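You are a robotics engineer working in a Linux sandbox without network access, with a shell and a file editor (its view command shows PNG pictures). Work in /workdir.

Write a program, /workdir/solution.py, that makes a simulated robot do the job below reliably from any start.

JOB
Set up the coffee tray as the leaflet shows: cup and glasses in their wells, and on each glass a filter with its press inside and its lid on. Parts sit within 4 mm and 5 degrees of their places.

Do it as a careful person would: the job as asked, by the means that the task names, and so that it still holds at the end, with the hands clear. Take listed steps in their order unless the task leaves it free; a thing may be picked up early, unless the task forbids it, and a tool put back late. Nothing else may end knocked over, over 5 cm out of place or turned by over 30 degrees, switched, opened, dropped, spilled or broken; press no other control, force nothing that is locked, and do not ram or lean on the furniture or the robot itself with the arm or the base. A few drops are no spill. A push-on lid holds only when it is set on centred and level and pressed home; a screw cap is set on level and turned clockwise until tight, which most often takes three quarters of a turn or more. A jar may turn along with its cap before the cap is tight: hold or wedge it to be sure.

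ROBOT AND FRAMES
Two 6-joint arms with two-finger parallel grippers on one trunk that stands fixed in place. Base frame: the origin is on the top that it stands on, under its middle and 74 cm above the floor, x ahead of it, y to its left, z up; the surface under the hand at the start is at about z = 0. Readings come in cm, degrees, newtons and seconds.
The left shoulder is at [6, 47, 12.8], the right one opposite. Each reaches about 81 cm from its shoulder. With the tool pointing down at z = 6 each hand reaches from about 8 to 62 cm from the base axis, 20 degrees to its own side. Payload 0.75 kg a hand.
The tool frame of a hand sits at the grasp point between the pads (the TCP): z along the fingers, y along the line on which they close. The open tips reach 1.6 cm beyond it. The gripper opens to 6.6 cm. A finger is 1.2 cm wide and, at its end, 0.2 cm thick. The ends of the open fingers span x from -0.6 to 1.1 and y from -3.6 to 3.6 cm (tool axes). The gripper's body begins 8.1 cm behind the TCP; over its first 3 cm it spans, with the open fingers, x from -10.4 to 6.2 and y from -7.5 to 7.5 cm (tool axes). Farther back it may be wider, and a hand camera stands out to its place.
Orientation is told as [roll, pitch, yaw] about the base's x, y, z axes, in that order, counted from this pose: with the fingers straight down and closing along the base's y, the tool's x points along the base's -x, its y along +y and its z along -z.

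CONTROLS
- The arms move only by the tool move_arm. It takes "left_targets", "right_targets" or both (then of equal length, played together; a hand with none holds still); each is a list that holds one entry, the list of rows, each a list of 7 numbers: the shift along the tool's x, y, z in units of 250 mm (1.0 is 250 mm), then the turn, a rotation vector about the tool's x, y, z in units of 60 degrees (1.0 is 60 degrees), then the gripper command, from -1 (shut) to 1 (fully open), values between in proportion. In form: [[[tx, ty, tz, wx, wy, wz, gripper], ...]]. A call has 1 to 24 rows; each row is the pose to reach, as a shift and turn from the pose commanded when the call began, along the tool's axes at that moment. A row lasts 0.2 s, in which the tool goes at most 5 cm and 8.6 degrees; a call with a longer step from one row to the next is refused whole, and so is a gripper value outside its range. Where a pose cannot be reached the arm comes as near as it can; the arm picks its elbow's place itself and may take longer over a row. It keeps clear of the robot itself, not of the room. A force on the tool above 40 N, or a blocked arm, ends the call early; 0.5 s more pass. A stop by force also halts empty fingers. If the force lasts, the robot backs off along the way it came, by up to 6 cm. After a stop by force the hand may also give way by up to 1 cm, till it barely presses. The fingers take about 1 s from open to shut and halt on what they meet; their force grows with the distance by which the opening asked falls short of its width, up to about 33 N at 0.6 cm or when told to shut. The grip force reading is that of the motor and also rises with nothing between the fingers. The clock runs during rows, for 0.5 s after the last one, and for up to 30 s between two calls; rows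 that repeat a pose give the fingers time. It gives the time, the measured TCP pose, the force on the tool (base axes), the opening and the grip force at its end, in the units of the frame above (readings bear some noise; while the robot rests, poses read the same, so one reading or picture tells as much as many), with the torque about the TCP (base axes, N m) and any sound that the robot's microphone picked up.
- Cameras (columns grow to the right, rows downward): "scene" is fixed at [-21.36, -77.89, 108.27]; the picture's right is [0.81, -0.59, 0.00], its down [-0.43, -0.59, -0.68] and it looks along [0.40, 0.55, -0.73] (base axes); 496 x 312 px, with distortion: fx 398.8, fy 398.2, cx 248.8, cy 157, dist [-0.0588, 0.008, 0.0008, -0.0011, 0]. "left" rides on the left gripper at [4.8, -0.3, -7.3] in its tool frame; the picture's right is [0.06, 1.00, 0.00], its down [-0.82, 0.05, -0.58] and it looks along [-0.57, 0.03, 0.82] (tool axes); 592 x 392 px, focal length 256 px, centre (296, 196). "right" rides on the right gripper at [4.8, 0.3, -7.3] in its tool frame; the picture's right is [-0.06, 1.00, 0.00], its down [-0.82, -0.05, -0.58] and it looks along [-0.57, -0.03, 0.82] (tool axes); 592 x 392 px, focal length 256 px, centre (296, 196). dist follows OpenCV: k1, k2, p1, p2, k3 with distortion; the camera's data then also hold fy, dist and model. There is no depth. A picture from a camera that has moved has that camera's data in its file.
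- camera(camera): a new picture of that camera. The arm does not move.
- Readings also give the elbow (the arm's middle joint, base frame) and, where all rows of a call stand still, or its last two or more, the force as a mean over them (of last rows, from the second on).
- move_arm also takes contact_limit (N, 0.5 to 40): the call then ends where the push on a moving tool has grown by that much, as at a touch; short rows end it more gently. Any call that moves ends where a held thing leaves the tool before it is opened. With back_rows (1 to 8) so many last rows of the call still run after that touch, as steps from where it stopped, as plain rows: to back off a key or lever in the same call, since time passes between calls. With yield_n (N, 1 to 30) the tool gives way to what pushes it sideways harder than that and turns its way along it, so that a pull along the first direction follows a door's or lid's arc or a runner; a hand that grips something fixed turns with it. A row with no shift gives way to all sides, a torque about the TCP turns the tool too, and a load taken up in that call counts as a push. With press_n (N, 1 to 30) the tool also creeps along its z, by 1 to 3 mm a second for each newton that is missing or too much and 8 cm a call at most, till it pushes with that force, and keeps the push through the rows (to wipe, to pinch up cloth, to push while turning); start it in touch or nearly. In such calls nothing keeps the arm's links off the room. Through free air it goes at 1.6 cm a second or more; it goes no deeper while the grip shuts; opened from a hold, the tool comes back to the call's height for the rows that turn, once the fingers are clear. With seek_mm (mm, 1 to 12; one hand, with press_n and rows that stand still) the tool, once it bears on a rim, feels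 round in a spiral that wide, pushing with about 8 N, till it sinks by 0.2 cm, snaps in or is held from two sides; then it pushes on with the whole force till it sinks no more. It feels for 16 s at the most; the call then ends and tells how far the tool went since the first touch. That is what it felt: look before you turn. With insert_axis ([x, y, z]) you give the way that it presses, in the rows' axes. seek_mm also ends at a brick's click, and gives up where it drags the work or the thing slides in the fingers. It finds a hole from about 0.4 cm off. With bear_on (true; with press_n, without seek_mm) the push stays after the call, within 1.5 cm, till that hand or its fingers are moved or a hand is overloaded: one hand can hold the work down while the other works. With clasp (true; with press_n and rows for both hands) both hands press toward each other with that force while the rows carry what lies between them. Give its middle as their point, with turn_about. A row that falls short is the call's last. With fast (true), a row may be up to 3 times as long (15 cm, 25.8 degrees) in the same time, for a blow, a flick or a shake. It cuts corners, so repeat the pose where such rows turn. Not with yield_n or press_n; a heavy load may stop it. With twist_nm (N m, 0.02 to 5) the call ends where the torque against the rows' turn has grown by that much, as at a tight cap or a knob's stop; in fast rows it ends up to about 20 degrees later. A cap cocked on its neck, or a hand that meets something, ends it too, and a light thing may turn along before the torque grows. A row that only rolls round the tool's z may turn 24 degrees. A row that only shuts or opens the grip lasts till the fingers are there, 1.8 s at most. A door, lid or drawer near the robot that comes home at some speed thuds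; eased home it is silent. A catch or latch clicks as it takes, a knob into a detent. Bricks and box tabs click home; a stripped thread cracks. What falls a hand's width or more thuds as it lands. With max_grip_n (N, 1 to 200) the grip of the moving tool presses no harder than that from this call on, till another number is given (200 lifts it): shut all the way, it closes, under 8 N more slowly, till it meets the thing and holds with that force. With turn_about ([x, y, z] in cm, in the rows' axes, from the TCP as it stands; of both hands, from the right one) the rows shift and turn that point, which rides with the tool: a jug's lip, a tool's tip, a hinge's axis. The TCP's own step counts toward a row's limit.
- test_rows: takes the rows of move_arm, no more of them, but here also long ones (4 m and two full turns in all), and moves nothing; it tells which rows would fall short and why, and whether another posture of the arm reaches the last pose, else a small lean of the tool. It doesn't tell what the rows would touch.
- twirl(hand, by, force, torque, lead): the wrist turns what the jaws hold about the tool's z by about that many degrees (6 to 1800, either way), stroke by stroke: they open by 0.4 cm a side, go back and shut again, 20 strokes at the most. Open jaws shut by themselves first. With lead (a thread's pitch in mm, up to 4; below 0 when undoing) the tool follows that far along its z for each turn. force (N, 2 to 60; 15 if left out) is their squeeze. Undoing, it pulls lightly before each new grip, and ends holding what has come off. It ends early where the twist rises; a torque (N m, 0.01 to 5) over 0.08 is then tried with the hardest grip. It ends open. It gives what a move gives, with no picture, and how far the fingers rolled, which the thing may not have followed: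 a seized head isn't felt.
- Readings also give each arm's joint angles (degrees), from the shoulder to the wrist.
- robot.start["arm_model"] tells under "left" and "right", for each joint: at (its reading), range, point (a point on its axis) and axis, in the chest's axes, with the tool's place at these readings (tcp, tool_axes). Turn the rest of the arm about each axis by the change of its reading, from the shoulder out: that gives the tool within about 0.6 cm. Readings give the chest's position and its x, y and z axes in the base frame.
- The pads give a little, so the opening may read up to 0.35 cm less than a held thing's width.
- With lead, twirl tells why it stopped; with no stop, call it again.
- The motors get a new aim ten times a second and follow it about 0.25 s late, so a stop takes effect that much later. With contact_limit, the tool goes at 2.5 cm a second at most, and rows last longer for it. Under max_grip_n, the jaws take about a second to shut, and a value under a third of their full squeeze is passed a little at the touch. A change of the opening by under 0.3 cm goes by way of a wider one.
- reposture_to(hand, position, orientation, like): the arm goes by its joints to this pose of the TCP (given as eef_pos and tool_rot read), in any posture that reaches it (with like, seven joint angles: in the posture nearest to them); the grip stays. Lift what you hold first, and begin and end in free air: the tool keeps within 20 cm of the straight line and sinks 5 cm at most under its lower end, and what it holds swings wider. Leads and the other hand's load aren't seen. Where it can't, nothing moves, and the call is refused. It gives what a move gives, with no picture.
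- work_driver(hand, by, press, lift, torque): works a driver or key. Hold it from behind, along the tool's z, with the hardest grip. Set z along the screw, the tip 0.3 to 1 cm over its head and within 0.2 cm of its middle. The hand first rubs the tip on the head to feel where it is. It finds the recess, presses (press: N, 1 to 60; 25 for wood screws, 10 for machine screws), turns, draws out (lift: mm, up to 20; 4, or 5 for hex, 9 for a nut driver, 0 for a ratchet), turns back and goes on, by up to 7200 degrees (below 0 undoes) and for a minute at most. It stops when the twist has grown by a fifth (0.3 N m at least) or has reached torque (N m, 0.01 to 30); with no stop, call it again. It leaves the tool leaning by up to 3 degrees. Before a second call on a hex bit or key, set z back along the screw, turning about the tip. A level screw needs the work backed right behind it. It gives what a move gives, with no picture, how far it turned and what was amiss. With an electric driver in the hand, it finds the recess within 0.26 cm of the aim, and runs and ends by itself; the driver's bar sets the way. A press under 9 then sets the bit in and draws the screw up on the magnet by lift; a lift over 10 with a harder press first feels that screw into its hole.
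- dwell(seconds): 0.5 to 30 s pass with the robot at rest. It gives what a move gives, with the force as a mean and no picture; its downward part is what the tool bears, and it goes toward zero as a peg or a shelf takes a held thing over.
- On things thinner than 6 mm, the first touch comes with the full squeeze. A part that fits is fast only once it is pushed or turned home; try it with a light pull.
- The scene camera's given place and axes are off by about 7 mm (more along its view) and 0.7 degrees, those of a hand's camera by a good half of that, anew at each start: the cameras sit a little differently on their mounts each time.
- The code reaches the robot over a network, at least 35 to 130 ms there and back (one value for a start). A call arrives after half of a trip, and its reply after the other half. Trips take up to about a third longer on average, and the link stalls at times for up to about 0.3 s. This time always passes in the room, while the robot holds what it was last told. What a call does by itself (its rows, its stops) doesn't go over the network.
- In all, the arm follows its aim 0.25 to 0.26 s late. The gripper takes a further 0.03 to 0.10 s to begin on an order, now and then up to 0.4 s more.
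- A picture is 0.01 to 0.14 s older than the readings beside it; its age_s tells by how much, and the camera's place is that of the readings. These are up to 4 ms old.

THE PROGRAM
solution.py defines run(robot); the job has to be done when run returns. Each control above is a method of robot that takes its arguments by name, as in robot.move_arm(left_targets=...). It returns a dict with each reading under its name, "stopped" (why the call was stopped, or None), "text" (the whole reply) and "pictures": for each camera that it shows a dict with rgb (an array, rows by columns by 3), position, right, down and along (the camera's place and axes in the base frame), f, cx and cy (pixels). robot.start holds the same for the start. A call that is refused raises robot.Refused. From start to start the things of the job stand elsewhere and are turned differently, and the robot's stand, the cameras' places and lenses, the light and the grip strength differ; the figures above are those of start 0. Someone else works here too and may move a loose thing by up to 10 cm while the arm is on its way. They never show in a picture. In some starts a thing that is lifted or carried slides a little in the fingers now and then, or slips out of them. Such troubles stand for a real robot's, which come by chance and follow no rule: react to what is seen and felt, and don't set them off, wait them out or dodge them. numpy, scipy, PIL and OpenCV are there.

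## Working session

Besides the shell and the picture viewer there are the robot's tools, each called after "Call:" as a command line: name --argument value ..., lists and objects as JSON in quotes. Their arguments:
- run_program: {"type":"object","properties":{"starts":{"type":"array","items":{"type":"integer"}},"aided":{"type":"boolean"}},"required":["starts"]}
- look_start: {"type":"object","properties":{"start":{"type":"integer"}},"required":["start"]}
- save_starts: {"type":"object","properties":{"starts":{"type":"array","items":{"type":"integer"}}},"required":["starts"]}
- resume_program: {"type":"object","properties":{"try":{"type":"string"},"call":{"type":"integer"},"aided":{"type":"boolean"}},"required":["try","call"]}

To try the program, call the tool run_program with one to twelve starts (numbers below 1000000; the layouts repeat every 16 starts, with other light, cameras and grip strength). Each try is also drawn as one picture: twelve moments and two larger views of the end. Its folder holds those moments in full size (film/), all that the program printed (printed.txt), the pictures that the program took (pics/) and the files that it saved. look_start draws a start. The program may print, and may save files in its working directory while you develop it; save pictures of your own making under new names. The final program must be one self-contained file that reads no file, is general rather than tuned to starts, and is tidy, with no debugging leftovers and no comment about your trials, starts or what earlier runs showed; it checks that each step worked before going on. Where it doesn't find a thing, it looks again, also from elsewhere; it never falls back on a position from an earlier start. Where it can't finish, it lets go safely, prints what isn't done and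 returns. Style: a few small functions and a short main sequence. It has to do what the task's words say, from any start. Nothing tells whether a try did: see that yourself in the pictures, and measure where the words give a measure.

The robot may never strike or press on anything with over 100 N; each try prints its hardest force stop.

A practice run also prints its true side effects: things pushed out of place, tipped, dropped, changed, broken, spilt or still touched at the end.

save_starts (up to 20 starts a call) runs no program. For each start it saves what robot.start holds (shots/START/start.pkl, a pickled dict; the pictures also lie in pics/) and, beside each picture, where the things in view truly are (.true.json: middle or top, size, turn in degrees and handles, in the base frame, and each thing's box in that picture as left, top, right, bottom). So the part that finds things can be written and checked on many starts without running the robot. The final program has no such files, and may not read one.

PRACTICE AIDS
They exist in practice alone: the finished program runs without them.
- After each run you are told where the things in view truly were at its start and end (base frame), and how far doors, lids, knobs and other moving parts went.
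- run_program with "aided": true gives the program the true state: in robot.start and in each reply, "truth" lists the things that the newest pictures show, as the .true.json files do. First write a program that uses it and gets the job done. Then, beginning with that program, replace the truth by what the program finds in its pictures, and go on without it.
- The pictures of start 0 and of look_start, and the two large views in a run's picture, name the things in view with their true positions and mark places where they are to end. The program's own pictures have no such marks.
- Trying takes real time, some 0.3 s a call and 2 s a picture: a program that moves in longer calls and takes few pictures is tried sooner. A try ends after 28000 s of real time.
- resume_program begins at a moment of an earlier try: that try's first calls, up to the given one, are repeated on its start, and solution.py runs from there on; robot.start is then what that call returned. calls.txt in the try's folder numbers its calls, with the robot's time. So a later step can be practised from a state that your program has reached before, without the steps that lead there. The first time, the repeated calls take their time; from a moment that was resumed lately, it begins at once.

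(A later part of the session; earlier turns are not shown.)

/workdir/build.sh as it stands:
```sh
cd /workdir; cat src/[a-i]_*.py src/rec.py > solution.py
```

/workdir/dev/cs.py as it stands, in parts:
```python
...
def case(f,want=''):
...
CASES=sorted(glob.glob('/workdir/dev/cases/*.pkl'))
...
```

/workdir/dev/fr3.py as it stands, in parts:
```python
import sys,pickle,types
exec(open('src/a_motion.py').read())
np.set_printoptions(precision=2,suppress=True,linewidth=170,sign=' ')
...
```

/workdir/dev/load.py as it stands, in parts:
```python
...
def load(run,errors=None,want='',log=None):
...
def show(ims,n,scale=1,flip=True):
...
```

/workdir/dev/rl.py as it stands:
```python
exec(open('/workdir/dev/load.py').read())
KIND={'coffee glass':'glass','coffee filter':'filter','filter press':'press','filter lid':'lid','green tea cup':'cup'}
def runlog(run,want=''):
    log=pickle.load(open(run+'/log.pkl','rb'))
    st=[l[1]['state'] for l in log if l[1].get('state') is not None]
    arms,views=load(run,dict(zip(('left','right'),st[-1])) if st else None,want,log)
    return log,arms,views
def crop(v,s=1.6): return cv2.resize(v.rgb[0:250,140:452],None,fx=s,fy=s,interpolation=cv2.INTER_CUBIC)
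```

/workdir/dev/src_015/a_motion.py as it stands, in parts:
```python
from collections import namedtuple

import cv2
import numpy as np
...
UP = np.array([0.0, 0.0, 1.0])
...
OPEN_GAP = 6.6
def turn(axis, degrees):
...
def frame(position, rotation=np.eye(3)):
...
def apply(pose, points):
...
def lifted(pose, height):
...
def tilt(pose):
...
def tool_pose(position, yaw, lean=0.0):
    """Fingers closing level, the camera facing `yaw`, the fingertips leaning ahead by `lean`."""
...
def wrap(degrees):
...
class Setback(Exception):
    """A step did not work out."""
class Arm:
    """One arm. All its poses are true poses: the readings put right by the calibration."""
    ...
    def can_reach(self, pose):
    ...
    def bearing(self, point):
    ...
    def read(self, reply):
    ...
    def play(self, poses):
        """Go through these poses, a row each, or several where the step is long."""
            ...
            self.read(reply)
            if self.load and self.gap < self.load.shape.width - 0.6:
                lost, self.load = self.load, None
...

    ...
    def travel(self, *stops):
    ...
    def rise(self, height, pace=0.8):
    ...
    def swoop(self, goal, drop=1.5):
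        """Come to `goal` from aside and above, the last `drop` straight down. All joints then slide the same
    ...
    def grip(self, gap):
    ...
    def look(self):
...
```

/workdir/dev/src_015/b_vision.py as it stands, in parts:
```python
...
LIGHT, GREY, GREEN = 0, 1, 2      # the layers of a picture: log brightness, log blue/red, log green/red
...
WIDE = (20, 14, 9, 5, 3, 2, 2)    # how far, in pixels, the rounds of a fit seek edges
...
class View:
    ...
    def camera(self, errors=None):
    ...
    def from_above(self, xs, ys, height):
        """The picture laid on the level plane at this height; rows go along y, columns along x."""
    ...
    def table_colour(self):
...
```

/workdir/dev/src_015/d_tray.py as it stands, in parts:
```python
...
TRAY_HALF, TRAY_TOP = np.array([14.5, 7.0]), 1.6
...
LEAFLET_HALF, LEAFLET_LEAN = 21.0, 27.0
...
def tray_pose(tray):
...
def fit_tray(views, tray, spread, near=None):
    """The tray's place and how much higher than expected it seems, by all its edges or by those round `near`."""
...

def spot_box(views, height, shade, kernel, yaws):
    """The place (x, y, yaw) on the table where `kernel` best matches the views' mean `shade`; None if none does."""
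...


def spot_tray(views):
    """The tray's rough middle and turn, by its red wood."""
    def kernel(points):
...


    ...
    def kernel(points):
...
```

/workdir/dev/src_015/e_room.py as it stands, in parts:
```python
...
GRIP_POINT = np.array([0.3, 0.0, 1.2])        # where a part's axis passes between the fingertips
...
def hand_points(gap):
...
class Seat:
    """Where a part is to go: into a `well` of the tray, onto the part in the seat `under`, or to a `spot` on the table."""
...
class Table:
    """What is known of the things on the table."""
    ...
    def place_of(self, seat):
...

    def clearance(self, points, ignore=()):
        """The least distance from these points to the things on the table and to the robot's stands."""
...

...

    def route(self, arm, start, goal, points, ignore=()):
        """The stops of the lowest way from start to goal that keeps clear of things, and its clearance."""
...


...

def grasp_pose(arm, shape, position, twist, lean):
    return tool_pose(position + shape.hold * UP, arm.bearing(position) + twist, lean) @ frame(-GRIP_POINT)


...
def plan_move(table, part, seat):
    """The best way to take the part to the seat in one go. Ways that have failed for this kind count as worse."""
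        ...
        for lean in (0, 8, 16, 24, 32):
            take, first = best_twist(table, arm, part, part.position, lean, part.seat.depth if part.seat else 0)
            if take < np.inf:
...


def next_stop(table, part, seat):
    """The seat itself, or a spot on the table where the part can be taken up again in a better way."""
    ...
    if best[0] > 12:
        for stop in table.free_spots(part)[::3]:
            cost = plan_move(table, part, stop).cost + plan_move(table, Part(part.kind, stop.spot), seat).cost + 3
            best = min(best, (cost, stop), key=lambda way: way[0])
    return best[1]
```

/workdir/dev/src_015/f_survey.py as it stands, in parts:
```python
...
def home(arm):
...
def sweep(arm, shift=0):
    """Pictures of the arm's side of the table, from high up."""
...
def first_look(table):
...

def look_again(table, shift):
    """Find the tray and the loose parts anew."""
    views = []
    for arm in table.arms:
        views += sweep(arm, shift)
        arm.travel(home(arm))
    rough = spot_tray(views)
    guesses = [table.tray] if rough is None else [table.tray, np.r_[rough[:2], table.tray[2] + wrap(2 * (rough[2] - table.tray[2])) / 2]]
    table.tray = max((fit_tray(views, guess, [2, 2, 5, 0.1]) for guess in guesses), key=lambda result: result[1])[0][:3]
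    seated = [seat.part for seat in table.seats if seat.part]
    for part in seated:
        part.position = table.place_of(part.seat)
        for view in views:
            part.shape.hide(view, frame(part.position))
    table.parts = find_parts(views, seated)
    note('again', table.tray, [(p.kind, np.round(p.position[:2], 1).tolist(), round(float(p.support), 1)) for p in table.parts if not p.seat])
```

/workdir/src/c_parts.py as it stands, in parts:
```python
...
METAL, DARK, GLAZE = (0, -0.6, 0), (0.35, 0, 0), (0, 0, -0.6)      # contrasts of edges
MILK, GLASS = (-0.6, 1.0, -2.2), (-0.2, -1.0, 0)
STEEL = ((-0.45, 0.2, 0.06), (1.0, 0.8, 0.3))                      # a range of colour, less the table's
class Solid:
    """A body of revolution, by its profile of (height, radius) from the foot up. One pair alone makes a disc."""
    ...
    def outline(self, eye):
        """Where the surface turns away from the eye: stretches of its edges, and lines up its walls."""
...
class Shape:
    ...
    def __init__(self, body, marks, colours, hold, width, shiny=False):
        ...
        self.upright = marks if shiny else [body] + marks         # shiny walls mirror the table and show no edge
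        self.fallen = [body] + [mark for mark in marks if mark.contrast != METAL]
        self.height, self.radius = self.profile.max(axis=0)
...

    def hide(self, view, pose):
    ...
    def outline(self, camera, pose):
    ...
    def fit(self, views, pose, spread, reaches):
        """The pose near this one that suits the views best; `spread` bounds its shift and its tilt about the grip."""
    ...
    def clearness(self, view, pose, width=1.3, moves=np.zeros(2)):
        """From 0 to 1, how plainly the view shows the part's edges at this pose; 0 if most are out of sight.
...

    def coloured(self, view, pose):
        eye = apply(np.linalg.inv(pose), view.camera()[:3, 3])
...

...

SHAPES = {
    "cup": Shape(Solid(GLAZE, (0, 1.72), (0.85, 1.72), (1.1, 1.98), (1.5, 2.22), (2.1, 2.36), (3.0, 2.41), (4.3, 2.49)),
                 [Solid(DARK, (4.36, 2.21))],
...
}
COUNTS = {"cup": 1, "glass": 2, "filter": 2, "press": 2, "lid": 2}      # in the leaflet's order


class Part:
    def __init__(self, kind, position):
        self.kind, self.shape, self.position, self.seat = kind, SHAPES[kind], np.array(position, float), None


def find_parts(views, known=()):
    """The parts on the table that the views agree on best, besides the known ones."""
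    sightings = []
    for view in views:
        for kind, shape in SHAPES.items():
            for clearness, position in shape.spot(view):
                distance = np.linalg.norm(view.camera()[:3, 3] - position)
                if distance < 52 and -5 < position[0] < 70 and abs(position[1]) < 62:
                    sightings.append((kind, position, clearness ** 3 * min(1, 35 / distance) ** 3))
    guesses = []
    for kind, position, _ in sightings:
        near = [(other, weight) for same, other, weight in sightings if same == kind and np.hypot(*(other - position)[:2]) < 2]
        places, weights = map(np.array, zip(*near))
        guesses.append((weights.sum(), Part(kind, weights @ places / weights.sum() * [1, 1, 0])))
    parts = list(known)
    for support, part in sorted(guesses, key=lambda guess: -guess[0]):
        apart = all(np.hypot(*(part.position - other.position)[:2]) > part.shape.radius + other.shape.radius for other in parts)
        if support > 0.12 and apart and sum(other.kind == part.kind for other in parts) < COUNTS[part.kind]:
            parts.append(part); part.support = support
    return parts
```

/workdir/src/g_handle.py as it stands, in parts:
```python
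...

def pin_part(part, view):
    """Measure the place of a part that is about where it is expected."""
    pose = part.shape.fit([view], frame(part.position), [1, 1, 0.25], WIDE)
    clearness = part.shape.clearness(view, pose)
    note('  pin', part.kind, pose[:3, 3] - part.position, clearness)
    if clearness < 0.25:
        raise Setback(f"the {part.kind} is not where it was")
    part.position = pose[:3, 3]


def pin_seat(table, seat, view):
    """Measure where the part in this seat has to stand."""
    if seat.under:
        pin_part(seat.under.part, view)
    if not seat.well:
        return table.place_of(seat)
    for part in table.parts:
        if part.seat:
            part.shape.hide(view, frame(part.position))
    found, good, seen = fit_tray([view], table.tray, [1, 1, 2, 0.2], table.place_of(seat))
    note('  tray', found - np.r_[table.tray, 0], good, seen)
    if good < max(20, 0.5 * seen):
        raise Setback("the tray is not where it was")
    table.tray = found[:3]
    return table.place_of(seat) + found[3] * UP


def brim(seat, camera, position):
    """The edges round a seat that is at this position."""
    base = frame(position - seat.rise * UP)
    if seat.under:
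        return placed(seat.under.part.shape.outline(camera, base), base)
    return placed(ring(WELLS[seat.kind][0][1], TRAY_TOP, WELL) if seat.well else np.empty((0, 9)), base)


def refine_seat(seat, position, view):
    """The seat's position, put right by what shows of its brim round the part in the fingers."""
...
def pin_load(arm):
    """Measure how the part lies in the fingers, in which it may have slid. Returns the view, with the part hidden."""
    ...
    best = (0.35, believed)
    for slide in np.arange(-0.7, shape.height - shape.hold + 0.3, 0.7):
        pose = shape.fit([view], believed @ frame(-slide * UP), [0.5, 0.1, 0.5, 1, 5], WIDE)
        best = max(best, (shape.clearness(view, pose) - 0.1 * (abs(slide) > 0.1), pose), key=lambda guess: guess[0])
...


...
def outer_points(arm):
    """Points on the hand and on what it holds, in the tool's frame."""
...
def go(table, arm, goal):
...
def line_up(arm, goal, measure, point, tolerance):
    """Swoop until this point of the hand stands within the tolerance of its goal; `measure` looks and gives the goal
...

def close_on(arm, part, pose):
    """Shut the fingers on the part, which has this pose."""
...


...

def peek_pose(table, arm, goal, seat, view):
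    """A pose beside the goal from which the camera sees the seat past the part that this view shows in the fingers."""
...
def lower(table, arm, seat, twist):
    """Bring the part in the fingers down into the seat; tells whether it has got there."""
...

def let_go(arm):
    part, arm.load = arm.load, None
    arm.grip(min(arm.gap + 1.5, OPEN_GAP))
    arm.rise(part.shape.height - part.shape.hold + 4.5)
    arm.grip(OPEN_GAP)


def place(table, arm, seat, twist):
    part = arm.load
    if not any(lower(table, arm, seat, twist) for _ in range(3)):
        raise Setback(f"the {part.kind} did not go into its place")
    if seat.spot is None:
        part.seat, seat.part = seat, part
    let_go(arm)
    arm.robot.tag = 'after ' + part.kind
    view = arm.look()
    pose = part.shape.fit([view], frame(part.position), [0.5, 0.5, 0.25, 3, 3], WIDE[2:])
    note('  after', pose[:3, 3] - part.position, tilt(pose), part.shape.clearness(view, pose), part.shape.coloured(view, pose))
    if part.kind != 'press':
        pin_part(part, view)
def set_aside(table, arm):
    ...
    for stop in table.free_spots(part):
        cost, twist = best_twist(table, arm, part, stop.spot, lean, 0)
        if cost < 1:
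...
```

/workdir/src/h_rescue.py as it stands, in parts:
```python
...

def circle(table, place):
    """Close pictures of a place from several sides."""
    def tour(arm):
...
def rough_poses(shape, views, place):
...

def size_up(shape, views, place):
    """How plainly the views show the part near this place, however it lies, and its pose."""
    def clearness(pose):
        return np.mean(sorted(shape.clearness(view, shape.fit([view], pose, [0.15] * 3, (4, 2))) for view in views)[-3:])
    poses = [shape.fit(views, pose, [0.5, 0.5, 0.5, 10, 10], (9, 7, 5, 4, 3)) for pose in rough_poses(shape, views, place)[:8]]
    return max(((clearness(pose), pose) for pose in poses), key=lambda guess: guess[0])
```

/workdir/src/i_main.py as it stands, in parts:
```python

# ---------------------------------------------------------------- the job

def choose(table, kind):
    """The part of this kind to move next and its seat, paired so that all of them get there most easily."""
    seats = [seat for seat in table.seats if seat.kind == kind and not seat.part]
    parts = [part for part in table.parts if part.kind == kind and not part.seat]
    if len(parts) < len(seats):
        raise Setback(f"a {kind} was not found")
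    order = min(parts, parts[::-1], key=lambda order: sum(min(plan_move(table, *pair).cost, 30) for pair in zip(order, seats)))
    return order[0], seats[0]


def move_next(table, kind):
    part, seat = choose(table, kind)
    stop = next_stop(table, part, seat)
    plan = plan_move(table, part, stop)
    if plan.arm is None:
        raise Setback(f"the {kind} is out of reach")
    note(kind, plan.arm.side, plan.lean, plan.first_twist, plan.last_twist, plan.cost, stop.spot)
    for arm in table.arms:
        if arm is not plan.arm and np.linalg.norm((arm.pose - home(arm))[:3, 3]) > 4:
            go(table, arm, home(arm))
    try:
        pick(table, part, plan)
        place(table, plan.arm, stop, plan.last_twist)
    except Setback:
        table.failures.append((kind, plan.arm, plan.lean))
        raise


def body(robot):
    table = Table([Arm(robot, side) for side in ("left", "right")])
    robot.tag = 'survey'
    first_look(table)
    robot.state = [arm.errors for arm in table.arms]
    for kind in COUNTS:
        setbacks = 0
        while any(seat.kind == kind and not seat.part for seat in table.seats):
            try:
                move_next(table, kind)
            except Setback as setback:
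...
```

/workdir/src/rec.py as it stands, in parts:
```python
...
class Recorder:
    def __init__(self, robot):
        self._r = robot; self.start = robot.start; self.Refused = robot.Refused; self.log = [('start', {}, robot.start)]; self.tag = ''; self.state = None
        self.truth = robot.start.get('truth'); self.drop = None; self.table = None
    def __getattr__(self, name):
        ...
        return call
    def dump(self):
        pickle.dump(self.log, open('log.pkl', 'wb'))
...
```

```bash
cd /workdir; python3 - <<'E'
p='src/c_parts.py'; s=open(p).read()
s=s.replace("[mark for mark in marks if mark.contrast != METAL]","[mark for mark in marks if mark.contrast == DARK]")
s=s.replace('''SHAPES = {
''','''class Sunk(Shape):
    """The press as it looks inside the filter, where it shows only through the mouth."""

    def in_front(self, eye, outline):
        rays = (eye - outline[:, :3]) / (eye[2] - outline[:, 2:3])
        return outline[np.hypot(*(outline[:, :3] + rays * (3.2 - outline[:, 2:3]))[:, :2].T) < 2.25]


SHAPES = {
''')
s=s.replace('''COUNTS = {''','''SEATED = dict(SHAPES, press=Sunk(SHAPES["press"].body, [Solid(GAP, (0.3, 2.22))], SHAPES["press"].colours, 0.3, 0, shiny=True))
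COUNTS = {''')
s=s.replace("MILK, GLASS = (-0.6, 1.0, -2.2), (-0.2, -1.0, 0)","MILK, GLASS, GAP = (-0.6, 1.0, -2.2), (-0.2, -1.0, 0), (-0.35, 0, 0)")
open(p,'w').write(s)

p='src/d_tray.py'; s=open(p).read()
old=s[s.index("def spot_box("):s.index("def spot_tray(")]
new='''def shade_map(views, xs, ys, height, shade):
    """The mean over the views of a `shade` of colour, from 0 to 1, on the plane at this height; nan where unseen."""
    votes, looks = 0, 0
    for view in views:
        values, seen = view.from_above(xs, ys, height)
        weight = seen / np.sum((np.dstack(np.meshgrid(xs, ys)) - view.camera()[:2, 3]) ** 2 + 200, axis=2) ** 2
        votes += weight * np.clip(shade(values - view.table_colour()), 0, 1)
        looks += weight
    return (votes / np.where(looks > 0, looks, np.nan)).astype(np.float32)


def spot_box(views, height, shade, kernel, yaws):
    """The place (x, y, yaw) on the table where `kernel` best matches the views' `shade`; None if none does."""
    xs, ys = np.arange(0, 80, 0.5), np.arange(-50, 50, 0.5)
    mean = np.nan_to_num(shade_map(views, xs, ys, height, shade) - 0.35)
    offsets = np.dstack(np.meshgrid(*2 * [np.arange(-28, 28.1, 0.5)]))
    ahead, best = np.outer(np.abs(ys) < 32, xs < 70).astype(np.uint8), (0.25, None)
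    for yaw in yaws:
        weights = kernel(offsets @ turn("z", yaw)[:2, :2])
        scores = cv2.filter2D(mean, -1, weights / weights[weights > 0].sum(), borderType=cv2.BORDER_REPLICATE)
        _, score, _, (i, j) = cv2.minMaxLoc(scores, ahead)
        if score > best[0]:
            best = (score, np.array([xs[i], ys[j], yaw]))
    return best[1]


'''
s=s.replace(old,new); open(p,'w').write(s)
E
cat >> src/h_rescue.py <<'E'


def odd_places(table, views):
    """Places where the views show something that is no wood and no known thing, the plainest first."""
    xs, ys = np.arange(-5, 72, 0.5), np.arange(-62, 62, 0.5)
    for view in views:
        for part in table.parts:
            part.shape.hide(view, frame(part.position))
    pale = np.nan_to_num(shade_map(views, xs, ys, 2.5, lambda colour: (colour[..., GREY] / 0.2 - 0.3) * (colour[..., LIGHT] > -1.6)))
    score = cv2.GaussianBlur(pale, (0, 0), 2.5) - 1.5 * cv2.GaussianBlur(pale, (0, 0), 12)
    peaks = np.argwhere((score >= cv2.dilate(score, np.ones((17, 17)))) & (score > 0.03))
    places = [(np.array([xs[i], ys[j], 0]), score[j, i]) for j, i in sorted(peaks, key=lambda peak: -score[tuple(peak)])]
    return [place for place in places if table.clearance(place[0][None] + 2 * UP, table.parts) > 1.5], pale
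E
cat > dev/t36.py <<'E'
exec(open('/workdir/dev/cs.py').read())
ims=[]
for f in CASES:
    h=pickle.load(open(f,'rb'))
    if h['centre'][2]>8: continue
    c=case(f,'lost'); P,pale=odd_places(c.table,c.far)
    d=[np.hypot(*(p-c.centre)[:2]) for p,s in P]; k=int(np.argmin(d)) if P else -1
    print(c.name,c.kind,c.tilt,'rank',k,'off %.1f'%d[k] if P else '',[round(float(s),2) for p,s in P[:6]], [p[:2].tolist() for i,(p,s) in enumerate(P[:3]) if i<k])
    if c.tilt>5:
        im=cv2.cvtColor((pale*255).astype(np.uint8),cv2.COLOR_GRAY2RGB); cv2.circle(im,(int((c.centre[0]+5)*2),int((c.centre[1]+62)*2)),12,(255,0,0),1); ims.append(im)
show(ims,5,1.6,flip=False)
E
python3 dev/t36.py
```

```text
016_0_200 cup 0 rank 0 off 0.3 [0.67, 0.46, 0.45, 0.43, 0.32, 0.07] []
016_10_159 glass 86 rank 0 off 1.1 [0.54, 0.15, 0.08, 0.08, 0.08, 0.04] []
016_10_224 cup 0 rank 0 off 0.5 [0.65, 0.22, 0.2, 0.15, 0.09, 0.08] []
016_10_295 filter 23 rank 0 off 2.4 [0.45, 0.22, 0.18, 0.09, 0.07, 0.07] []
016_1_153 glass 11 rank 0 off 0.0 [0.62, 0.11, 0.08, 0.06, 0.04, 0.04] []
016_1_215 cup 0 rank 0 off 0.5 [0.74, 0.12, 0.11, 0.08, 0.07, 0.05] []
016_1_280 filter 0 rank 0 off 3.0 [0.52, 0.11, 0.11, 0.08, 0.07, 0.07] []
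016_1_381 press 0 rank 0 off 1.3 [0.45, 0.11, 0.11, 0.08, 0.07, 0.07] []
016_1_487 press 116 rank 0 off 0.5 [0.47, 0.27, 0.11, 0.08, 0.07, 0.07] []
016_1_547 lid 0 rank 0 off 0.9 [0.74, 0.28, 0.1, 0.08, 0.07, 0.07] []
016_2_161 cup 0 rank 0 off 0.4 [0.59, 0.43, 0.39, 0.19, 0.11, 0.08] []
016_5_152 glass 0 rank 0 off 0.3 [0.58, 0.35, 0.35, 0.34, 0.34, 0.33] []
016_5_219 cup 0 rank 0 off 0.2 [0.73, 0.35, 0.34, 0.34, 0.32, 0.09] []
016_5_282 filter 0 rank 0 off 2.4 [0.59, 0.36, 0.35, 0.34, 0.32, 0.09] []
016_5_382 press 116 rank 9 off 1.9 [0.61, 0.35, 0.34, 0.34, 0.33, 0.19] [[46.5, -4.0], [45.5, -62.0], [-5.0, -22.5]]
016_6_155 glass 86 rank 0 off 0.6 [0.66, 0.16, 0.07, 0.04, 0.04, 0.03] []
016_6_354 lid 0 rank 0 off 0.4 [0.72, 0.66, 0.14, 0.07, 0.05, 0.05] []
016_6_423 press 128 rank 1 off 1.0 [0.66, 0.61, 0.15, 0.11, 0.07, 0.05] [[19.0, 5.0]]
016_7_154 glass 86 rank 0 off 0.7 [0.62, 0.15, 0.15, 0.06, 0.05, 0.04] []
016_7_222 cup 13 rank 0 off 0.4 [0.71, 0.34, 0.31, 0.16, 0.15, 0.06] []
016_7_286 filter 0 rank 0 off 2.5 [0.59, 0.34, 0.3, 0.15, 0.15, 0.15] []
016_7_427 lid 22 rank 0 off 1.4 [0.67, 0.63, 0.16, 0.15, 0.09, 0.05] []
016_7_555 lid 0 rank 1 off 0.2 [0.63, 0.5, 0.16, 0.16, 0.15, 0.12] [[42.0, 23.0]]
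016_9_152 glass 0 rank 0 off 0.6 [0.68, 0.42, 0.39, 0.38, 0.35, 0.18] []
016_9_217 cup 0 rank 0 off 0.7 [0.58, 0.41, 0.39, 0.37, 0.35, 0.18] []
016_9_384 lid 0 rank 0 off 0.4 [0.71, 0.41, 0.39, 0.37, 0.36, 0.19] []
016_9_447 press 0 rank 0 off 0.9 [0.52, 0.41, 0.4, 0.37, 0.35, 0.18] []
016_9_508 lid 0 rank 0 off 0.7 [0.68, 0.42, 0.39, 0.38, 0.35, 0.19] []
```

View /workdir/v.png

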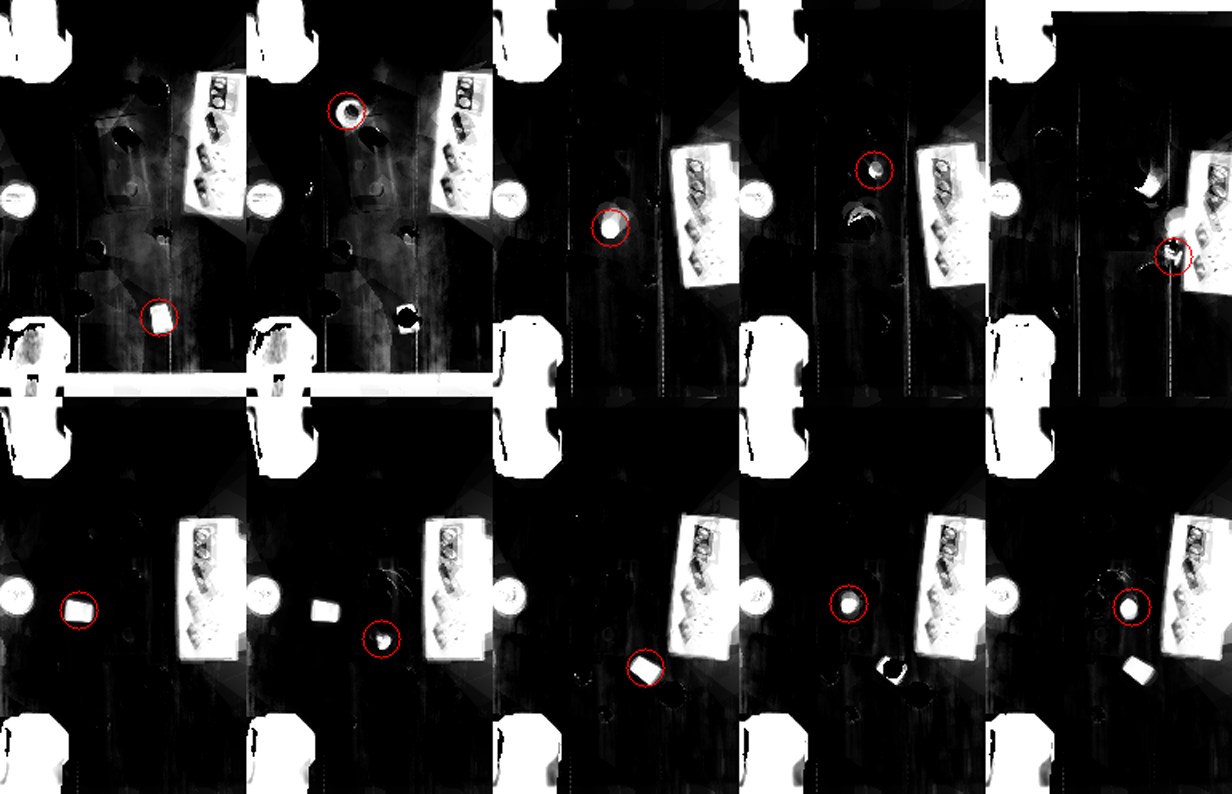

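```bash
cd /workdir; python3 - <<'E'
def edit(p,*pairs):
    s=open(p).read()
    for a,b in pairs:
        if isinstance(a,tuple):
            i=s.index(a[0]); j=s.index(a[1],i) if a[1] else len(s); s=s[:i]+b+s[j:]
        else:
            assert s.count(a)==1,(p,a,s.count(a)); s=s.replace(a,b)
    open(p,'w').write(s)
open('dev/ed.py','w').write('''def edit(p,*pairs):
    s=open(p).read()
    for a,b in pairs:
        if isinstance(a,tuple):
            i=s.index(a[0]); j=s.index(a[1],i) if a[1] else len(s); s=s[:i]+b+s[j:]
        else:
            assert s.count(a)==1,(p,a,s.count(a)); s=s.replace(a,b)
    open(p,'w').write(s)
''')
edit('src/a_motion.py',("self.load.shape.width - 0.6","self.load.width - 0.6"))
edit('src/c_parts.py',
(("class Part:","def find_parts"),'''class Part:
    """A part and where it is. It is gripped at the height `hold`, where it is `width` wide, and `bite` deeper than usual."""

    def __init__(self, kind, position, rotation=np.eye(3)):
        self.kind, self.shape, self.seat = kind, SHAPES[kind], None
        self.position, self.rotation = np.array(position, float), rotation
        self.hold, self.width, self.bite = self.shape.hold, self.shape.width, 0.0
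        if tilt(rotation) > 60:
            (self.hold, self.width), self.bite = RIMS.get(kind, (self.hold, self.width)), 0.4

    @property
    def pose(self):
        return frame(self.position, self.rotation)

    @property
    def headroom(self):
        """How far the fingers have to rise from their grip to be well over the part."""
        return ((self.shape.hull - self.hold * UP) @ self.rotation[2]).max() + self.bite + 1.2

    def posts(self):
        """Upright cylinders (x, y, radius, top) that enclose the part."""
        heights, radii = self.shape.profile[1:].T
        middles = apply(self.pose, np.outer(heights, UP))
        return np.c_[middles[:, :2], radii, middles[:, 2] + radii * np.hypot(*self.rotation[2, :2])]


'''),
('''COUNTS = {''','''RIMS = {"press": (0.15, 4.5), "lid": (0.4, 5.9)}                        # the grip of those that lie on their knobs
COUNTS = {'''),
('''    def coloured(self''','''    def plainness(self, views, pose):
        """The clearness in the best three of these views, each of which may be a little off."""
        return np.mean(sorted(self.clearness(view, self.fit([view], pose, [0.15] * 3, (4, 2))) for view in views)[-3:])

    def coloured(self'''))
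edit('src/e_room.py',
(("    def clearance(self","    def route(self"),'''    def put_tray(self, tray):
        """Take the tray to be here, with all that is seated on it."""
        self.tray = tray
        for seat in self.seats:
            if seat.part:
                seat.part.position = self.place_of(seat)

    def open_seats(self):
        """The empty seats of the kind whose turn it is."""
        empty = [seat for seat in self.seats if not seat.part]
        return [seat for seat in empty if seat.kind == empty[0].kind]

    def loose(self, kind):
        return [part for part in self.parts if part.kind == kind and not part.seat]

    def doubt(self, seat):
        """No longer count on the part in this seat, nor on those that it bears."""
        for other in self.seats:
            if other.part and other.under is seat:
                self.doubt(other)
        seat.part.seat, seat.part = None, None

    def gaps(self, points, ignore=()):
        """The distance from each point to the things on the table and to the robot's stands."""
        posts = [[0, 0, 4.6, 6], [-1, 0, 3, 60]] + [[*arm.shoulder[:2], 10.5, 8] for arm in self.arms]
        posts = np.vstack(posts + [part.posts() for part in self.parts if part not in ignore])
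        aside = np.hypot(points[:, :1] - posts[:, 0], points[:, 1:2] - posts[:, 1]) - posts[:, 2]
        tray = np.abs(apply(np.linalg.inv(tray_pose(self.tray)), points)) - [*TRAY_HALF, TRAY_TOP]
        depth, along, height = apply(np.linalg.inv(tray_pose(self.leaflet)), points).T
        face = height * np.sin(np.radians(LEAFLET_LEAN)) - depth * np.cos(np.radians(LEAFLET_LEAN))
        return np.min([np.maximum(aside, points[:, 2:] - posts[:, 3]).min(axis=1), tray.max(axis=1),
                       np.maximum(np.abs(along) - LEAFLET_HALF, face)], axis=0)

    def free_spots(self, part):
        """Places on the bare table with room for the part, the near and roomy ones first."""
        spots = np.array([[x, y, 0.0] for x in range(12, 52, 4) for y in range(-40, 41, 4)])
        gaps = self.gaps(spots, [part])
        order = np.argsort(np.linalg.norm(spots - part.position, axis=1) - 3 * np.minimum(gaps, 10))
        return spots[order][gaps[order] > part.shape.radius + 2.5]

    def room(self, arm, poses, points, ignore=()):
        """The clearance of these points of the hand over these poses; far below zero where one is out of reach."""
        if not all(map(arm.can_reach, poses)):
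            return -100
        points = np.vstack([apply(pose, points) for pose in poses])
        return min(self.gaps(points, ignore).min(), points[:, 2].min() + 0.4)

'''),
(("def grasp_pose(","Plan = "),'''def grasp_pose(arm, part, position, twist, lean):
    hand = tool_pose(position + part.hold * part.rotation[:, 2], arm.bearing(position) + twist, lean)
    return hand @ frame(part.bite * UP - GRIP_POINT)


def crowding(table, arm, part, position, twist, lean, depth=0.0):
    """The cost of working on the part at this position with the hand turned like this; infinite if there is no room."""
    ignore = [other for other in table.parts if other is part or np.hypot(*(other.position - position)[:2]) < 1.5]
    pose, above = grasp_pose(arm, part, position, twist, lean), max(depth + 1.2, part.headroom)
    poses = [pose, lifted(pose, above + 3), frame(arm.aside(pose)) @ lifted(pose, above)]
    room = table.room(arm, poses, hand_points(min(part.width + 2, OPEN_GAP)), ignore)
    return 4 * max(2 - room, 0) ** 2 if room > 0.4 else np.inf


def best_twist(table, arm, part, position, lean, depth):
    """The least cost of holding the part at this position, and how the hand is turned for it."""
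    best = (np.inf, 0)
    for twist in (0, 15, -15, 30, -30, 50, -50, 70, -70):
        if abs(twist) / 15 < best[0]:
            best = min(best, (abs(twist) / 15 + crowding(table, arm, part, position, twist, lean, depth), twist))
    return best


'''),
("lean, part.seat.depth if part.seat else 0)","lean, 0)"),
('''        for stop in table.free_spots(part)[::3]:
            cost = plan_move(table, part, stop).cost + plan_move(table, Part(part.kind, stop.spot), seat).cost + 3
''','''        for spot in table.free_spots(part)[::3]:
            stop = Seat(part.kind, spot=spot)
            cost = plan_move(table, part, stop).cost + plan_move(table, Part(part.kind, spot), seat).cost + 3
'''))
edit('src/f_survey.py',
(("def look_again(",None),'''def look_again(table, shift):
    """Find the tray and the loose parts that stand on the table anew. Returns the views, with the seated parts hidden."""
    views = []
    for arm in table.arms:
        views += sweep(arm, shift)
        arm.travel(home(arm))
    rough = spot_tray(views)
    guesses = [table.tray] if rough is None else [table.tray, np.r_[rough[:2], table.tray[2] + wrap(2 * (rough[2] - table.tray[2])) / 2]]
    table.put_tray(max((fit_tray(views, guess, [2, 2, 5, 0.1]) for guess in guesses), key=lambda result: result[1])[0][:3])
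    seated = [seat.part for seat in table.seats if seat.part]
    hide(views, seated)
    table.parts = find_parts(views, seated)
    note('again', table.tray, [(p.kind, np.round(p.position[:2], 1).tolist(), round(float(p.support), 1)) for p in table.parts if not p.seat])
    return views
'''))
edit('src/c_parts.py',("def find_parts(",'''def hide(views, parts):
    for view in views:
        for part in parts:
            part.shape.hide(view, part.pose)


def find_parts('''))
edit('src/g_handle.py',
(("def pin_part(","def brim("),'''def pin_part(part, view):
    """Measure the place of a part that is about where it is expected; tells whether it is there."""
    pose = part.shape.fit([view], part.pose, 1 - 0.75 * np.abs(part.rotation[2]), WIDE)
    note('  pin', part.kind, pose[:3, 3] - part.position, part.shape.clearness(view, pose))
    if part.shape.clearness(view, pose) < 0.25:
        return False
    part.position = pose[:3, 3]
    return True


def pin_seat(table, seat, view):
    """Measure where the part in this seat has to stand."""
    if seat.under and not pin_part(seat.under.part, view):
        table.doubt(seat.under)
        raise Setback(f"the {seat.under.kind} is not where it was put")
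    if not seat.well:
        return table.place_of(seat)
    hide([view], [part for part in table.parts if part.seat])
    found, good, seen = fit_tray([view], table.tray, [1, 1, 2, 0.2], table.place_of(seat))
    note('  tray', found - np.r_[table.tray, 0], good, seen)
    if good < max(20, 0.5 * seen):
        raise Setback("the tray is not where it was")
    table.tray = found[:3]
    return table.place_of(seat) + found[3] * UP


def sits(kind, position, views, tolerance):
    """Whether the views show a part of this kind that sits level at this position."""
    shape = SEATED[kind]
    pose = shape.fit(views, frame(position), [0.5, 0.5, 0.25, 3, 3], WIDE[2:])
    off = pose[:3, 3] - position
    note('  sits', kind, off, tilt(pose), shape.plainness(views, pose))
    return np.hypot(*off[:2]) < tolerance and abs(off[2]) < 0.5 and tilt(pose) < 4.5 and shape.plainness(views, pose) > 0.3


'''),
("np.arange(-0.7, shape.height - shape.hold + 0.3, 0.7)","np.arange(-0.7, arm.load.headroom - 0.9, 0.7)"),
("believed @ frame(-slide * UP)","lifted(believed, -slide)"),
(("def close_on(","def peek_pose("),'''def upright_lean(held):
    """The lean of the hand at which a part that is held like this stands upright."""
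    return np.degrees(np.arctan2(-held[0, 2], -held[2, 2]))


def close_on(arm, part):
    """Shut the fingers, which centres the part between them and squares it."""
    held = np.linalg.inv(arm.pose) @ part.pose
    square = tool_pose(np.zeros(3), 0, upright_lean(held))[:3, :3].T
    arm.held = frame(apply(held, part.hold * UP) * [1, 0, 1], square) @ frame(-part.hold * UP)
    arm.grip(0)
    if abs(arm.gap - part.width) > 0.5:
        raise Setback(f"the fingers did not close on the {part.kind}")
    arm.load = part


def pick(table, arm, part, twist, lean):
    missing = Setback(f"the {part.kind} is not where it was")

    def grasp(height):
        return lifted(grasp_pose(arm, part, part.position, twist, lean), height)

    def measure():
        if not pin_part(part, arm.look()):
            raise missing
        return grasp(part.headroom)
    go(table, arm, grasp(part.headroom + 3))
    arm.robot.tag = 'hover ' + part.kind
    if tilt(part.pose) == 0:
        seen = [position for _, position in part.shape.spot(arm.look(), part.position[2])]
        seen = [position for position in seen if np.linalg.norm(position - part.position) < 1.8]
        if not seen:
            raise missing
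        part.position = seen[0]
    arm.gap_asked = min(part.width + 2, OPEN_GAP)
    arm.robot.tag = 'ready ' + part.kind
    line_up(arm, grasp(part.headroom), measure, GRIP_POINT, 0.13)
    arm.robot.tag = 'around ' + part.kind
    for _ in range(3):
        arm.rise((grasp(0) - arm.pose)[2, 3], pace=0.5)
        measure()
        miss = apply(arm.pose, GRIP_POINT) - apply(grasp(0), GRIP_POINT)
        note('  miss', miss)
        if miss[2] < 0.2:
            break
    if np.linalg.norm(miss) > 0.45 + part.bite:
        raise Setback(f"the fingers did not get round the {part.kind}")
    close_on(arm, part)
    arm.rise(4.5)


'''),
(("def let_go(",None),'''def let_go(arm):
    part, arm.load = arm.load, None
    arm.grip(min(arm.gap + 1.5, OPEN_GAP))
    arm.rise(part.shape.height - part.hold + 4.5)
    arm.grip(OPEN_GAP)


def place(table, arm, seat, twist):
    part = arm.load
    if not any(lower(table, arm, seat, twist) for _ in range(3)):
        raise Setback(f"the {part.kind} did not go into its place")
    let_go(arm)
    arm.robot.tag = 'after ' + part.kind
    view = arm.look()
    if not sits(part.kind, part.position, [view], 0.4):
        raise Setback(f"the {part.kind} does not sit as it should")
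    if seat.spot is None:
        part.seat, seat.part = seat, part
'''))
edit('src/h_rescue.py',
('''def circle(table, place):
''','''MOST_LEAN = 42
TILTS = {"cup": (15, 85), "glass": (12, 86), "filter": (35, 108), "press": (38, 116), "lid": (55, 135)}
#       up to the first tilt a part falls back onto its foot; at the second it lies at rest


def circle(table, place):
'''),
(("def size_up(",None),'''def size_up(shape, views, place):
    """The pose of the part near this place, however it lies; None if the views show none."""
    poses = [shape.fit(views, pose, [0.5, 0.5, 0.5, 10, 10], (9, 7, 5, 4, 3)) for pose in rough_poses(shape, views, place)[:8]]
    plainness, pose = max(((shape.plainness(views, pose), pose) for pose in poses), key=lambda guess: guess[0])
    note('  size', place, plainness, pose[:3, 3], tilt(pose))
    return pose if plainness > 0.5 else None


def odd_places(table, shape, views):
    """Places where the views show something of this size that is no wood and no known thing, the plainest first."""
    xs, ys = np.arange(0, 72, 0.5), np.arange(-62, 62, 0.5)
    places = np.dstack([*np.meshgrid(xs, ys), np.zeros((len(ys), len(xs)))])
    hide(views, table.parts)
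    pale = np.nan_to_num(shade_map(views, xs, ys, 2.5, lambda colour: colour[..., GREY] / 0.2 - 0.3))
    pale *= table.gaps(places.reshape(-1, 3) + 4 * UP, table.parts).reshape(pale.shape) > 1.5
    score = cv2.GaussianBlur(pale, (0, 0), 1.1 * shape.radius) - 1.6 * cv2.GaussianBlur(pale, (0, 0), 14)
    peaks = (score >= cv2.dilate(score, np.ones((17, 17)))) & (score > 0.05)
    return list(places[peaks][np.argsort(-score[peaks])][:4])


def resting_pose(arm, spot, twist, lean):
    """The pose of the hand in which what it holds just touches the table at this spot."""
    hand = tool_pose(spot, arm.bearing(spot) + twist, lean)
    hull = apply(hand @ arm.held, arm.load.shape.hull)
    return frame(spot - [*hull[:, :2].mean(axis=0), hull[:, 2].min()]) @ hand


def put_down(table, arm):
    """Put what the hand holds on a free spot of the table: on its foot if the hand can turn it that far, else
    on its side and crosswise, where it can be gripped better."""
    arm.robot.tag = 'putting ' + arm.load.kind
    pin_load(arm)
    part, upright, (rights, rests) = arm.load, upright_lean(arm.held), TILTS[arm.load.kind]
    part.position, stands = (arm.pose @ arm.held)[:3, 3], abs(upright) < MOST_LEAN + rights
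    lean = np.clip(upright if stands else upright - np.sign(upright) * rests, -MOST_LEAN, MOST_LEAN)
    best = (-np.inf,)
    for spot, twist in product(table.free_spots(part), (0, 45, -45, 90, -90, 120, -120) if stands else (90, -90)):
        goal = resting_pose(arm, spot, twist, lean)
        room = table.room(arm, [goal, lifted(goal, 8)], hand_points(OPEN_GAP), [part])
        if room > best[0]:
            room = min(room, table.route(arm, arm.pose, lifted(goal, 3), outer_points(arm), [part])[1])
            best = max(best, (room, spot, twist), key=lambda way: way[0])
        if best[0] > 1.2:
            break
    note('put down', part.kind, upright, lean, best)
    go(table, arm, lifted(resting_pose(arm, *best[1:], lean), 3))
    pin_load(arm)
    goal = resting_pose(arm, *best[1:], lean)
    arm.swoop(lifted(goal, 0.8))
    arm.rise((goal - arm.pose)[2, 3], pace=0.3)
    let_go(arm)
    table.parts.remove(part)
    table.parts += [Part(part.kind, best[1])] if stands else []


def stand_up(table, part):
    """Grip a part that leans or lies across its axis, from the side of its top, and put it down anew."""
    azimuth, ways = np.degrees(np.arctan2(part.rotation[1, 2], part.rotation[0, 2])), []
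    for arm, yaw, lean in product(table.arms, azimuth + np.arange(0, 360, 15), range(-MOST_LEAN, MOST_LEAN + 1, 7)):
        twist = wrap(yaw - arm.bearing(part.position))
        held = np.linalg.inv(grasp_pose(arm, part, part.position, twist, lean)) @ part.pose
        upright = abs(upright_lean(held))
        steepest = 45 if part.width < 2 else 115 if 2 * part.shape.radius > OPEN_GAP else 180
        if abs(held[1, 2]) < 0.08 and upright < steepest:
            cost = crowding(table, arm, part, part.position, twist, lean) + (upright / 40) ** 2 + (lean / 60) ** 2 + (twist / 120) ** 2
            cost += 20 * (upright > MOST_LEAN + TILTS[part.kind][0] - 2) + table.failures.count((part.kind, arm, lean))
            ways.append((cost, arm, twist, lean))
    cost, arm, twist, lean = min(ways, key=lambda way: way[0], default=(np.inf, None, 0, 0))
    if cost == np.inf:
        raise Setback(f"the {part.kind} has fallen where it cannot be gripped")
    note('stand up', part.kind, tilt(part.pose), arm.side, twist, lean, cost)
    table.failures.append((part.kind, arm, lean))
    pick(table, arm, part, twist, lean)
    put_down(table, arm)
    withdraw(table)


def withdraw(table):
    """Empty the hands and bring them home."""
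    for arm in table.arms:
        if arm.load:
            put_down(table, arm)
        if np.linalg.norm((arm.pose - home(arm))[:3, 3]) > 4:
            arm.grip(max(arm.gap_asked, min(arm.gap + 1.0, OPEN_GAP)))
            if arm.can_reach(lifted(arm.pose, 4)):
                arm.rise(4)
            arm.gap_asked = OPEN_GAP
            go(table, arm, home(arm))


def look_over(table, place):
    """Close views of a place; where that is on the tray, they also tell where the tray is."""
    table.arms[0].robot.tag = 'circle'
    views = circle(table, place + 2.5 * UP)
    if views and np.hypot(*(place - table.tray)[:2]) < TRAY_HALF[0]:
        table.put_tray(fit_tray(views, table.tray, [1, 1, 2, 0.2])[0][:3])
    hide(views, [part for part in table.parts if np.hypot(*(part.position - place)[:2]) > 2])
    return views


def examine(table, kind, place, expected=None):
    """Look closely for a part of this kind at a place. It may have dropped into a seat, or need standing up."""
    views = look_over(table, place)
    if not views:
        return
    if expected:
        table.parts.remove(expected)
    for seat in table.open_seats():
        position = table.place_of(seat)
        near = seat.kind == kind and np.hypot(*(position - place)[:2]) < 4
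        if near and sits(kind, position, views, 0.6 if kind == "press" else 0.35):
            seat.part = Part(kind, position)
            seat.part.seat = seat
            return table.parts.append(seat.part)
    pose = size_up(SHAPES[kind], views, place)
    if pose is not None:
        table.parts.append(Part(kind, pose[:3, 3], pose[:3, :3] if tilt(pose) > 4 else np.eye(3)))
        if tilt(pose) > 4:
            stand_up(table, table.parts[-1])


def recover(table, shift):
    """After a setback: look the table over again, and find the parts whose turn it is, wherever they have got to."""
    withdraw(table)
    table.arms[0].robot.tag = 'again'
    views, seats = look_again(table, shift), table.open_seats()
    if not seats:
        return
    kind, cup = seats[0].kind, table.seats[0].part
    places = [table.place_of(seat) for seat in seats] + odd_places(table, SHAPES[kind], views)
    places += [cup.position + 3 * UP] if cup else []
    for part in table.loose(kind):
        examine(table, kind, part.position, part)
    for place in places:
        known = [part for part in table.parts if part.kind == kind]
        if len(known) < COUNTS[kind] and all(np.hypot(*(part.position - place)[:2]) > 3 for part in known):
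            examine(table, kind, place)
'''))
edit('src/a_motion.py',("from collections import namedtuple\n","from collections import namedtuple\nfrom itertools import product\n"))
open('src/i_main.py','w').write('''

# ---------------------------------------------------------------- the job

def choose(table):
    """The part to move next and its seat, paired so that all of its kind get there most easily."""
    seats = table.open_seats()
    parts = table.loose(seats[0].kind)
    if len(parts) < len(seats):
        raise Setback(f"a {seats[0].kind} was not found")
    order = min(parts, parts[::-1], key=lambda order: sum(min(plan_move(table, *pair).cost, 30) for pair in zip(order, seats)))
    return order[0], seats[0]


def move_next(table):
    part, seat = choose(table)
    stop = next_stop(table, part, seat)
    plan = plan_move(table, part, stop)
    if plan.arm is None:
        raise Setback(f"the {part.kind} is out of reach")
    note(part.kind, plan.arm.side, plan.lean, plan.first_twist, plan.last_twist, plan.cost, stop.spot)
    for arm in table.arms:
        if arm is not plan.arm and np.linalg.norm((arm.pose - home(arm))[:3, 3]) > 4:
            go(table, arm, home(arm))
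    try:
        pick(table, plan.arm, part, plan.first_twist, plan.lean)
        plan.arm.robot.carrying(part)
        place(table, plan.arm, stop, plan.last_twist)
    except Setback:
        table.failures.append((part.kind, plan.arm, plan.lean))
        raise


def check_tray(table):
    """See that the cup and the lids, and so all under them, are still in their places."""
    for seat in table.seats:
        if seat.kind in ("cup", "lid"):
            views = look_over(table, table.place_of(seat))
            if views and not sits(seat.kind, table.place_of(seat), views, 0.7):
                table.doubt(seat)
                raise Setback(f"the {seat.kind} is no longer in its place")


def body(robot):
    table = robot.table = Table([Arm(robot, side) for side in ("left", "right")])
    robot.tag = 'survey'
    first_look(table)
    robot.state = [arm.errors for arm in table.arms]
    for attempt in range(robot.limit):
        try:
            if attempt:
                recover(table, (0, 10, -10)[attempt % 3])
            while table.open_seats():
                move_next(table)
            withdraw(table)
            check_tray(table)
            note('DONE')
            return
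        except Setback as setback:
            note('SETBACK', setback)
    withdraw(table)
''')
edit('src/rec.py',("    def dump(self):",'''    limit = 8; chance = 0.0
    def carrying(self, part):
        if not hasattr(self, 'dropped') or not isinstance(self.__dict__.get('dropped'), list):
            self.dropped = []
        rng = np.random.default_rng([len(self.log), int(1000 * abs(self.start['left_eef_pos'][0]))])
        self.drop = None
        if self.dropped.count(part.kind) < 1 and rng.random() < self.chance:
            self.dropped.append(part.kind); self.drop = [int(rng.uniform(4, 22)), part.width]; note('drop', self.drop)
    def dump(self):'''),("self.drop = None; self.table = None","self.drop = None; self.table = None; self.dropped = []"),
("""        if not hasattr(self, 'dropped') or not isinstance(self.__dict__.get('dropped'), list):
            self.dropped = []
""",""))
E
cat > dev/t37.py <<'E'
# offline: odd places, seat checks and false finds on the recorded drops
exec(open('/workdir/dev/cs.py').read())
LOG=[]
note=lambda *a:LOG.append(' '.join(str(np.round(x,2)) if isinstance(x,(float,np.ndarray)) else str(x) for x in a))
for f in CASES[int(sys.argv[1])::2]:
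    c=case(f); sh=SHAPES[c.kind]; out=''
    if c.centre[2]<8:
        P=odd_places(c.table,sh,c.far); d=[np.hypot(*(p-c.centre)[:2]) for p in P]
        if np.argmin(d) or min(d)>1.5: print(c.name,c.kind,c.tilt,'rank',np.argmin(d),'off %.1f'%min(d))
    else:
        c.table.put_tray(fit_tray(c.close,c.table.tray,[1,1,2,.2])[0][:3])
        g=min([s for s in c.table.seats if s.well],key=lambda s:np.hypot(*(c.table.place_of(s)-c.centre)[:2])); base=c.table.place_of(g)
        for k,z in (('filter',7.1),('press',9.7),('lid',12.22)):
            LOG.clear(); ok=sits(k,base+z*UP,c.close,.6 if k=='press' else .35); size_up(SHAPES[k],c.close,base+z*UP)
            print(c.name,'has',c.kind,len(c.close),'ask',k,ok,LOG[0][7:].replace(k,''),'|',LOG[1].split(']',1)[1])
E
(python3 dev/t37.py 0 > /tmp/a.txt 2>&1 & python3 dev/t37.py 1 > /tmp/b.txt 2>&1; wait); cat /tmp/a.txt /tmp/b.txt
```

```text
016_1_381 press 0 rank 2 off 1.3
016_2_230 has filter 3 ask filter True  [ 0.03 -0.06 -0.11] 1.0 0.8 |  0.81 [28.91 -4.13  7.8 ] 0.83
016_2_230 has filter 3 ask press False  [-0.03 -0.15 -0.02] 0.11 0.0 |  0.22 [29.02 -3.24 12.72] 13.75
016_2_230 has filter 3 ask lid False  [-0.04 -0.21 -0.37] 1.2 0.15 |  0.19 [31.75 -6.93 16.61] 96.29
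016_5_382 press 116 rank 2 off 10.5
016_6_295 has press 3 ask filter True  [ 0.15  0.01  0.02] 0.93 0.79 |  0.8 [35.79 -5.37  7.92] 0.83
016_6_295 has press 3 ask press True  [ 0.06  0.06  0.  ] 0.16 0.4 |  0.39 [35.5  -5.64 14.31] 163.99
016_6_295 has press 3 ask lid False  [-0.06 -0.05 -0.24] 1.03 0.19 |  0.25 [35.77 -5.28 15.83] 143.17
016_6_423 press 128 rank 1 off 1.0
016_7_496 has press 3 ask filter True  [-0.01 -0.03 -0.  ] 0.43 0.9 |  0.9 [33.14 -5.33  7.9 ] 0.49
016_7_496 has press 3 ask press True  [ 0.01 -0.07  0.06] 0.26 0.6 |  0.35 [32.9  -5.72 14.41] 160.61
016_7_496 has press 3 ask lid False  [-0.2   0.36 -0.06] 1.33 0.15 |  0.25 [32.67 -5.28 13.66] 14.19
016_9_319 has press 3 ask filter True  [-0.08 -0.01  0.08] 0.63 0.8 |  0.8 [26.8  -5.24  7.98] 0.52
016_9_319 has press 3 ask press True  [-0.09 -0.03  0.15] 0.14 0.45 |  0.41 [26.96 -5.66 14.29] 166.45
016_9_319 has press 3 ask lid False  [-0.11 -0.15 -0.34] 1.25 0.1 |  0.22 [26.84 -5.51 15.78] 141.84
016_9_447 press 0 rank 2 off 0.9
016_0_266 has filter 1 ask filter True  [-0.01 -0.19  0.06] 0.33 0.97 |  0.97 [38.11 -2.06  7.98] 0.31
016_0_266 has filter 1 ask press False  [ 0.  0.  0.] 0.0 0.0 |  0.41 [37.95 -2.62 14.78] 168.94
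016_0_266 has filter 1 ask lid False  [-0.19 -0.42 -0.11] 1.76 0.3 |  0.18 [35.52 -5.11 17.34] 163.69
016_1_487 press 116 rank 2 off 0.5
016_6_354 lid 0 rank 1 off 0.4
016_6_488 has lid 3 ask filter True  [-0.02  0.06  0.11] 2.07 0.43 |  0.43 [35.65 -5.38  7.99] 2.37
016_6_488 has lid 3 ask press False  [-0.06  0.04 -0.01] 0.05 0.11 |  0.33 [34.61 -5.54 15.25] 145.75
016_6_488 has lid 3 ask lid True  [ 0.07  0.18  0.05] 1.97 0.84 |  0.84 [35.7  -5.25 13.13] 1.97
016_7_427 lid 22 rank 1 off 1.4
```

```bash
cd /workdir; cat > dev/t38.py <<'E'
exec(open('/workdir/dev/cs.py').read())
ims=[]
for n in ('016_1_381','016_9_447','016_5_382','016_1_487','016_10_295'):
    c=case('dev/cases/%s.pkl'%n,'lost'); table,views,shape=c.table,c.far,SHAPES[c.kind]
    P=odd_places(table,shape,views); print(n,c.centre,[p[:2].tolist() for p in P])
    xs, ys = np.arange(0, 72, 0.5), np.arange(-62, 62, 0.5)
    places = np.dstack([*np.meshgrid(xs, ys), np.zeros((len(ys), len(xs)))])
    pale = np.nan_to_num(shade_map(views, xs, ys, 2.5, lambda colour: colour[..., GREY] / 0.2 - 0.3))
    m=table.gaps(places.reshape(-1, 3) + 4 * UP, table.parts).reshape(pale.shape) > 1.5
    im=np.dstack([pale*m,pale*m,pale])*255; im=im.astype(np.uint8).copy()
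    for p in P: cv2.circle(im,(int(p[0]*2),int((p[1]+62)*2)),8,(0,255,0),1)
    cv2.circle(im,(int((c.centre[0])*2),int((c.centre[1]+62)*2)),12,(255,0,0),1); ims.append(im)
show(ims,5,1.8,flip=False)
E
python3 dev/t38.py
```

```text
016_1_381 [44.3 -0.7  1.9] [[11.0, 61.5], [11.5, -62.0], [43.0, -1.0], [53.0, 8.5]]
016_9_447 [ 37.8  18.6   1.9] [[10.0, 61.5], [71.5, 28.5], [38.0, 19.5], [71.5, -22.5]]
016_5_382 [ 53.8  18.1   1.4] [[46.5, -4.0], [12.0, 61.5], [56.5, 8.0], [0.0, 61.5]]
016_1_487 [37.2 -9.   3. ] [[11.0, 61.5], [11.5, -62.0], [37.0, -8.5], [53.0, 8.5]]
016_10_295 [ 26.4 -27.5   3.6] [[27.0, -26.5], [8.5, -62.0], [0.0, -62.0], [0.0, 61.5]]
```

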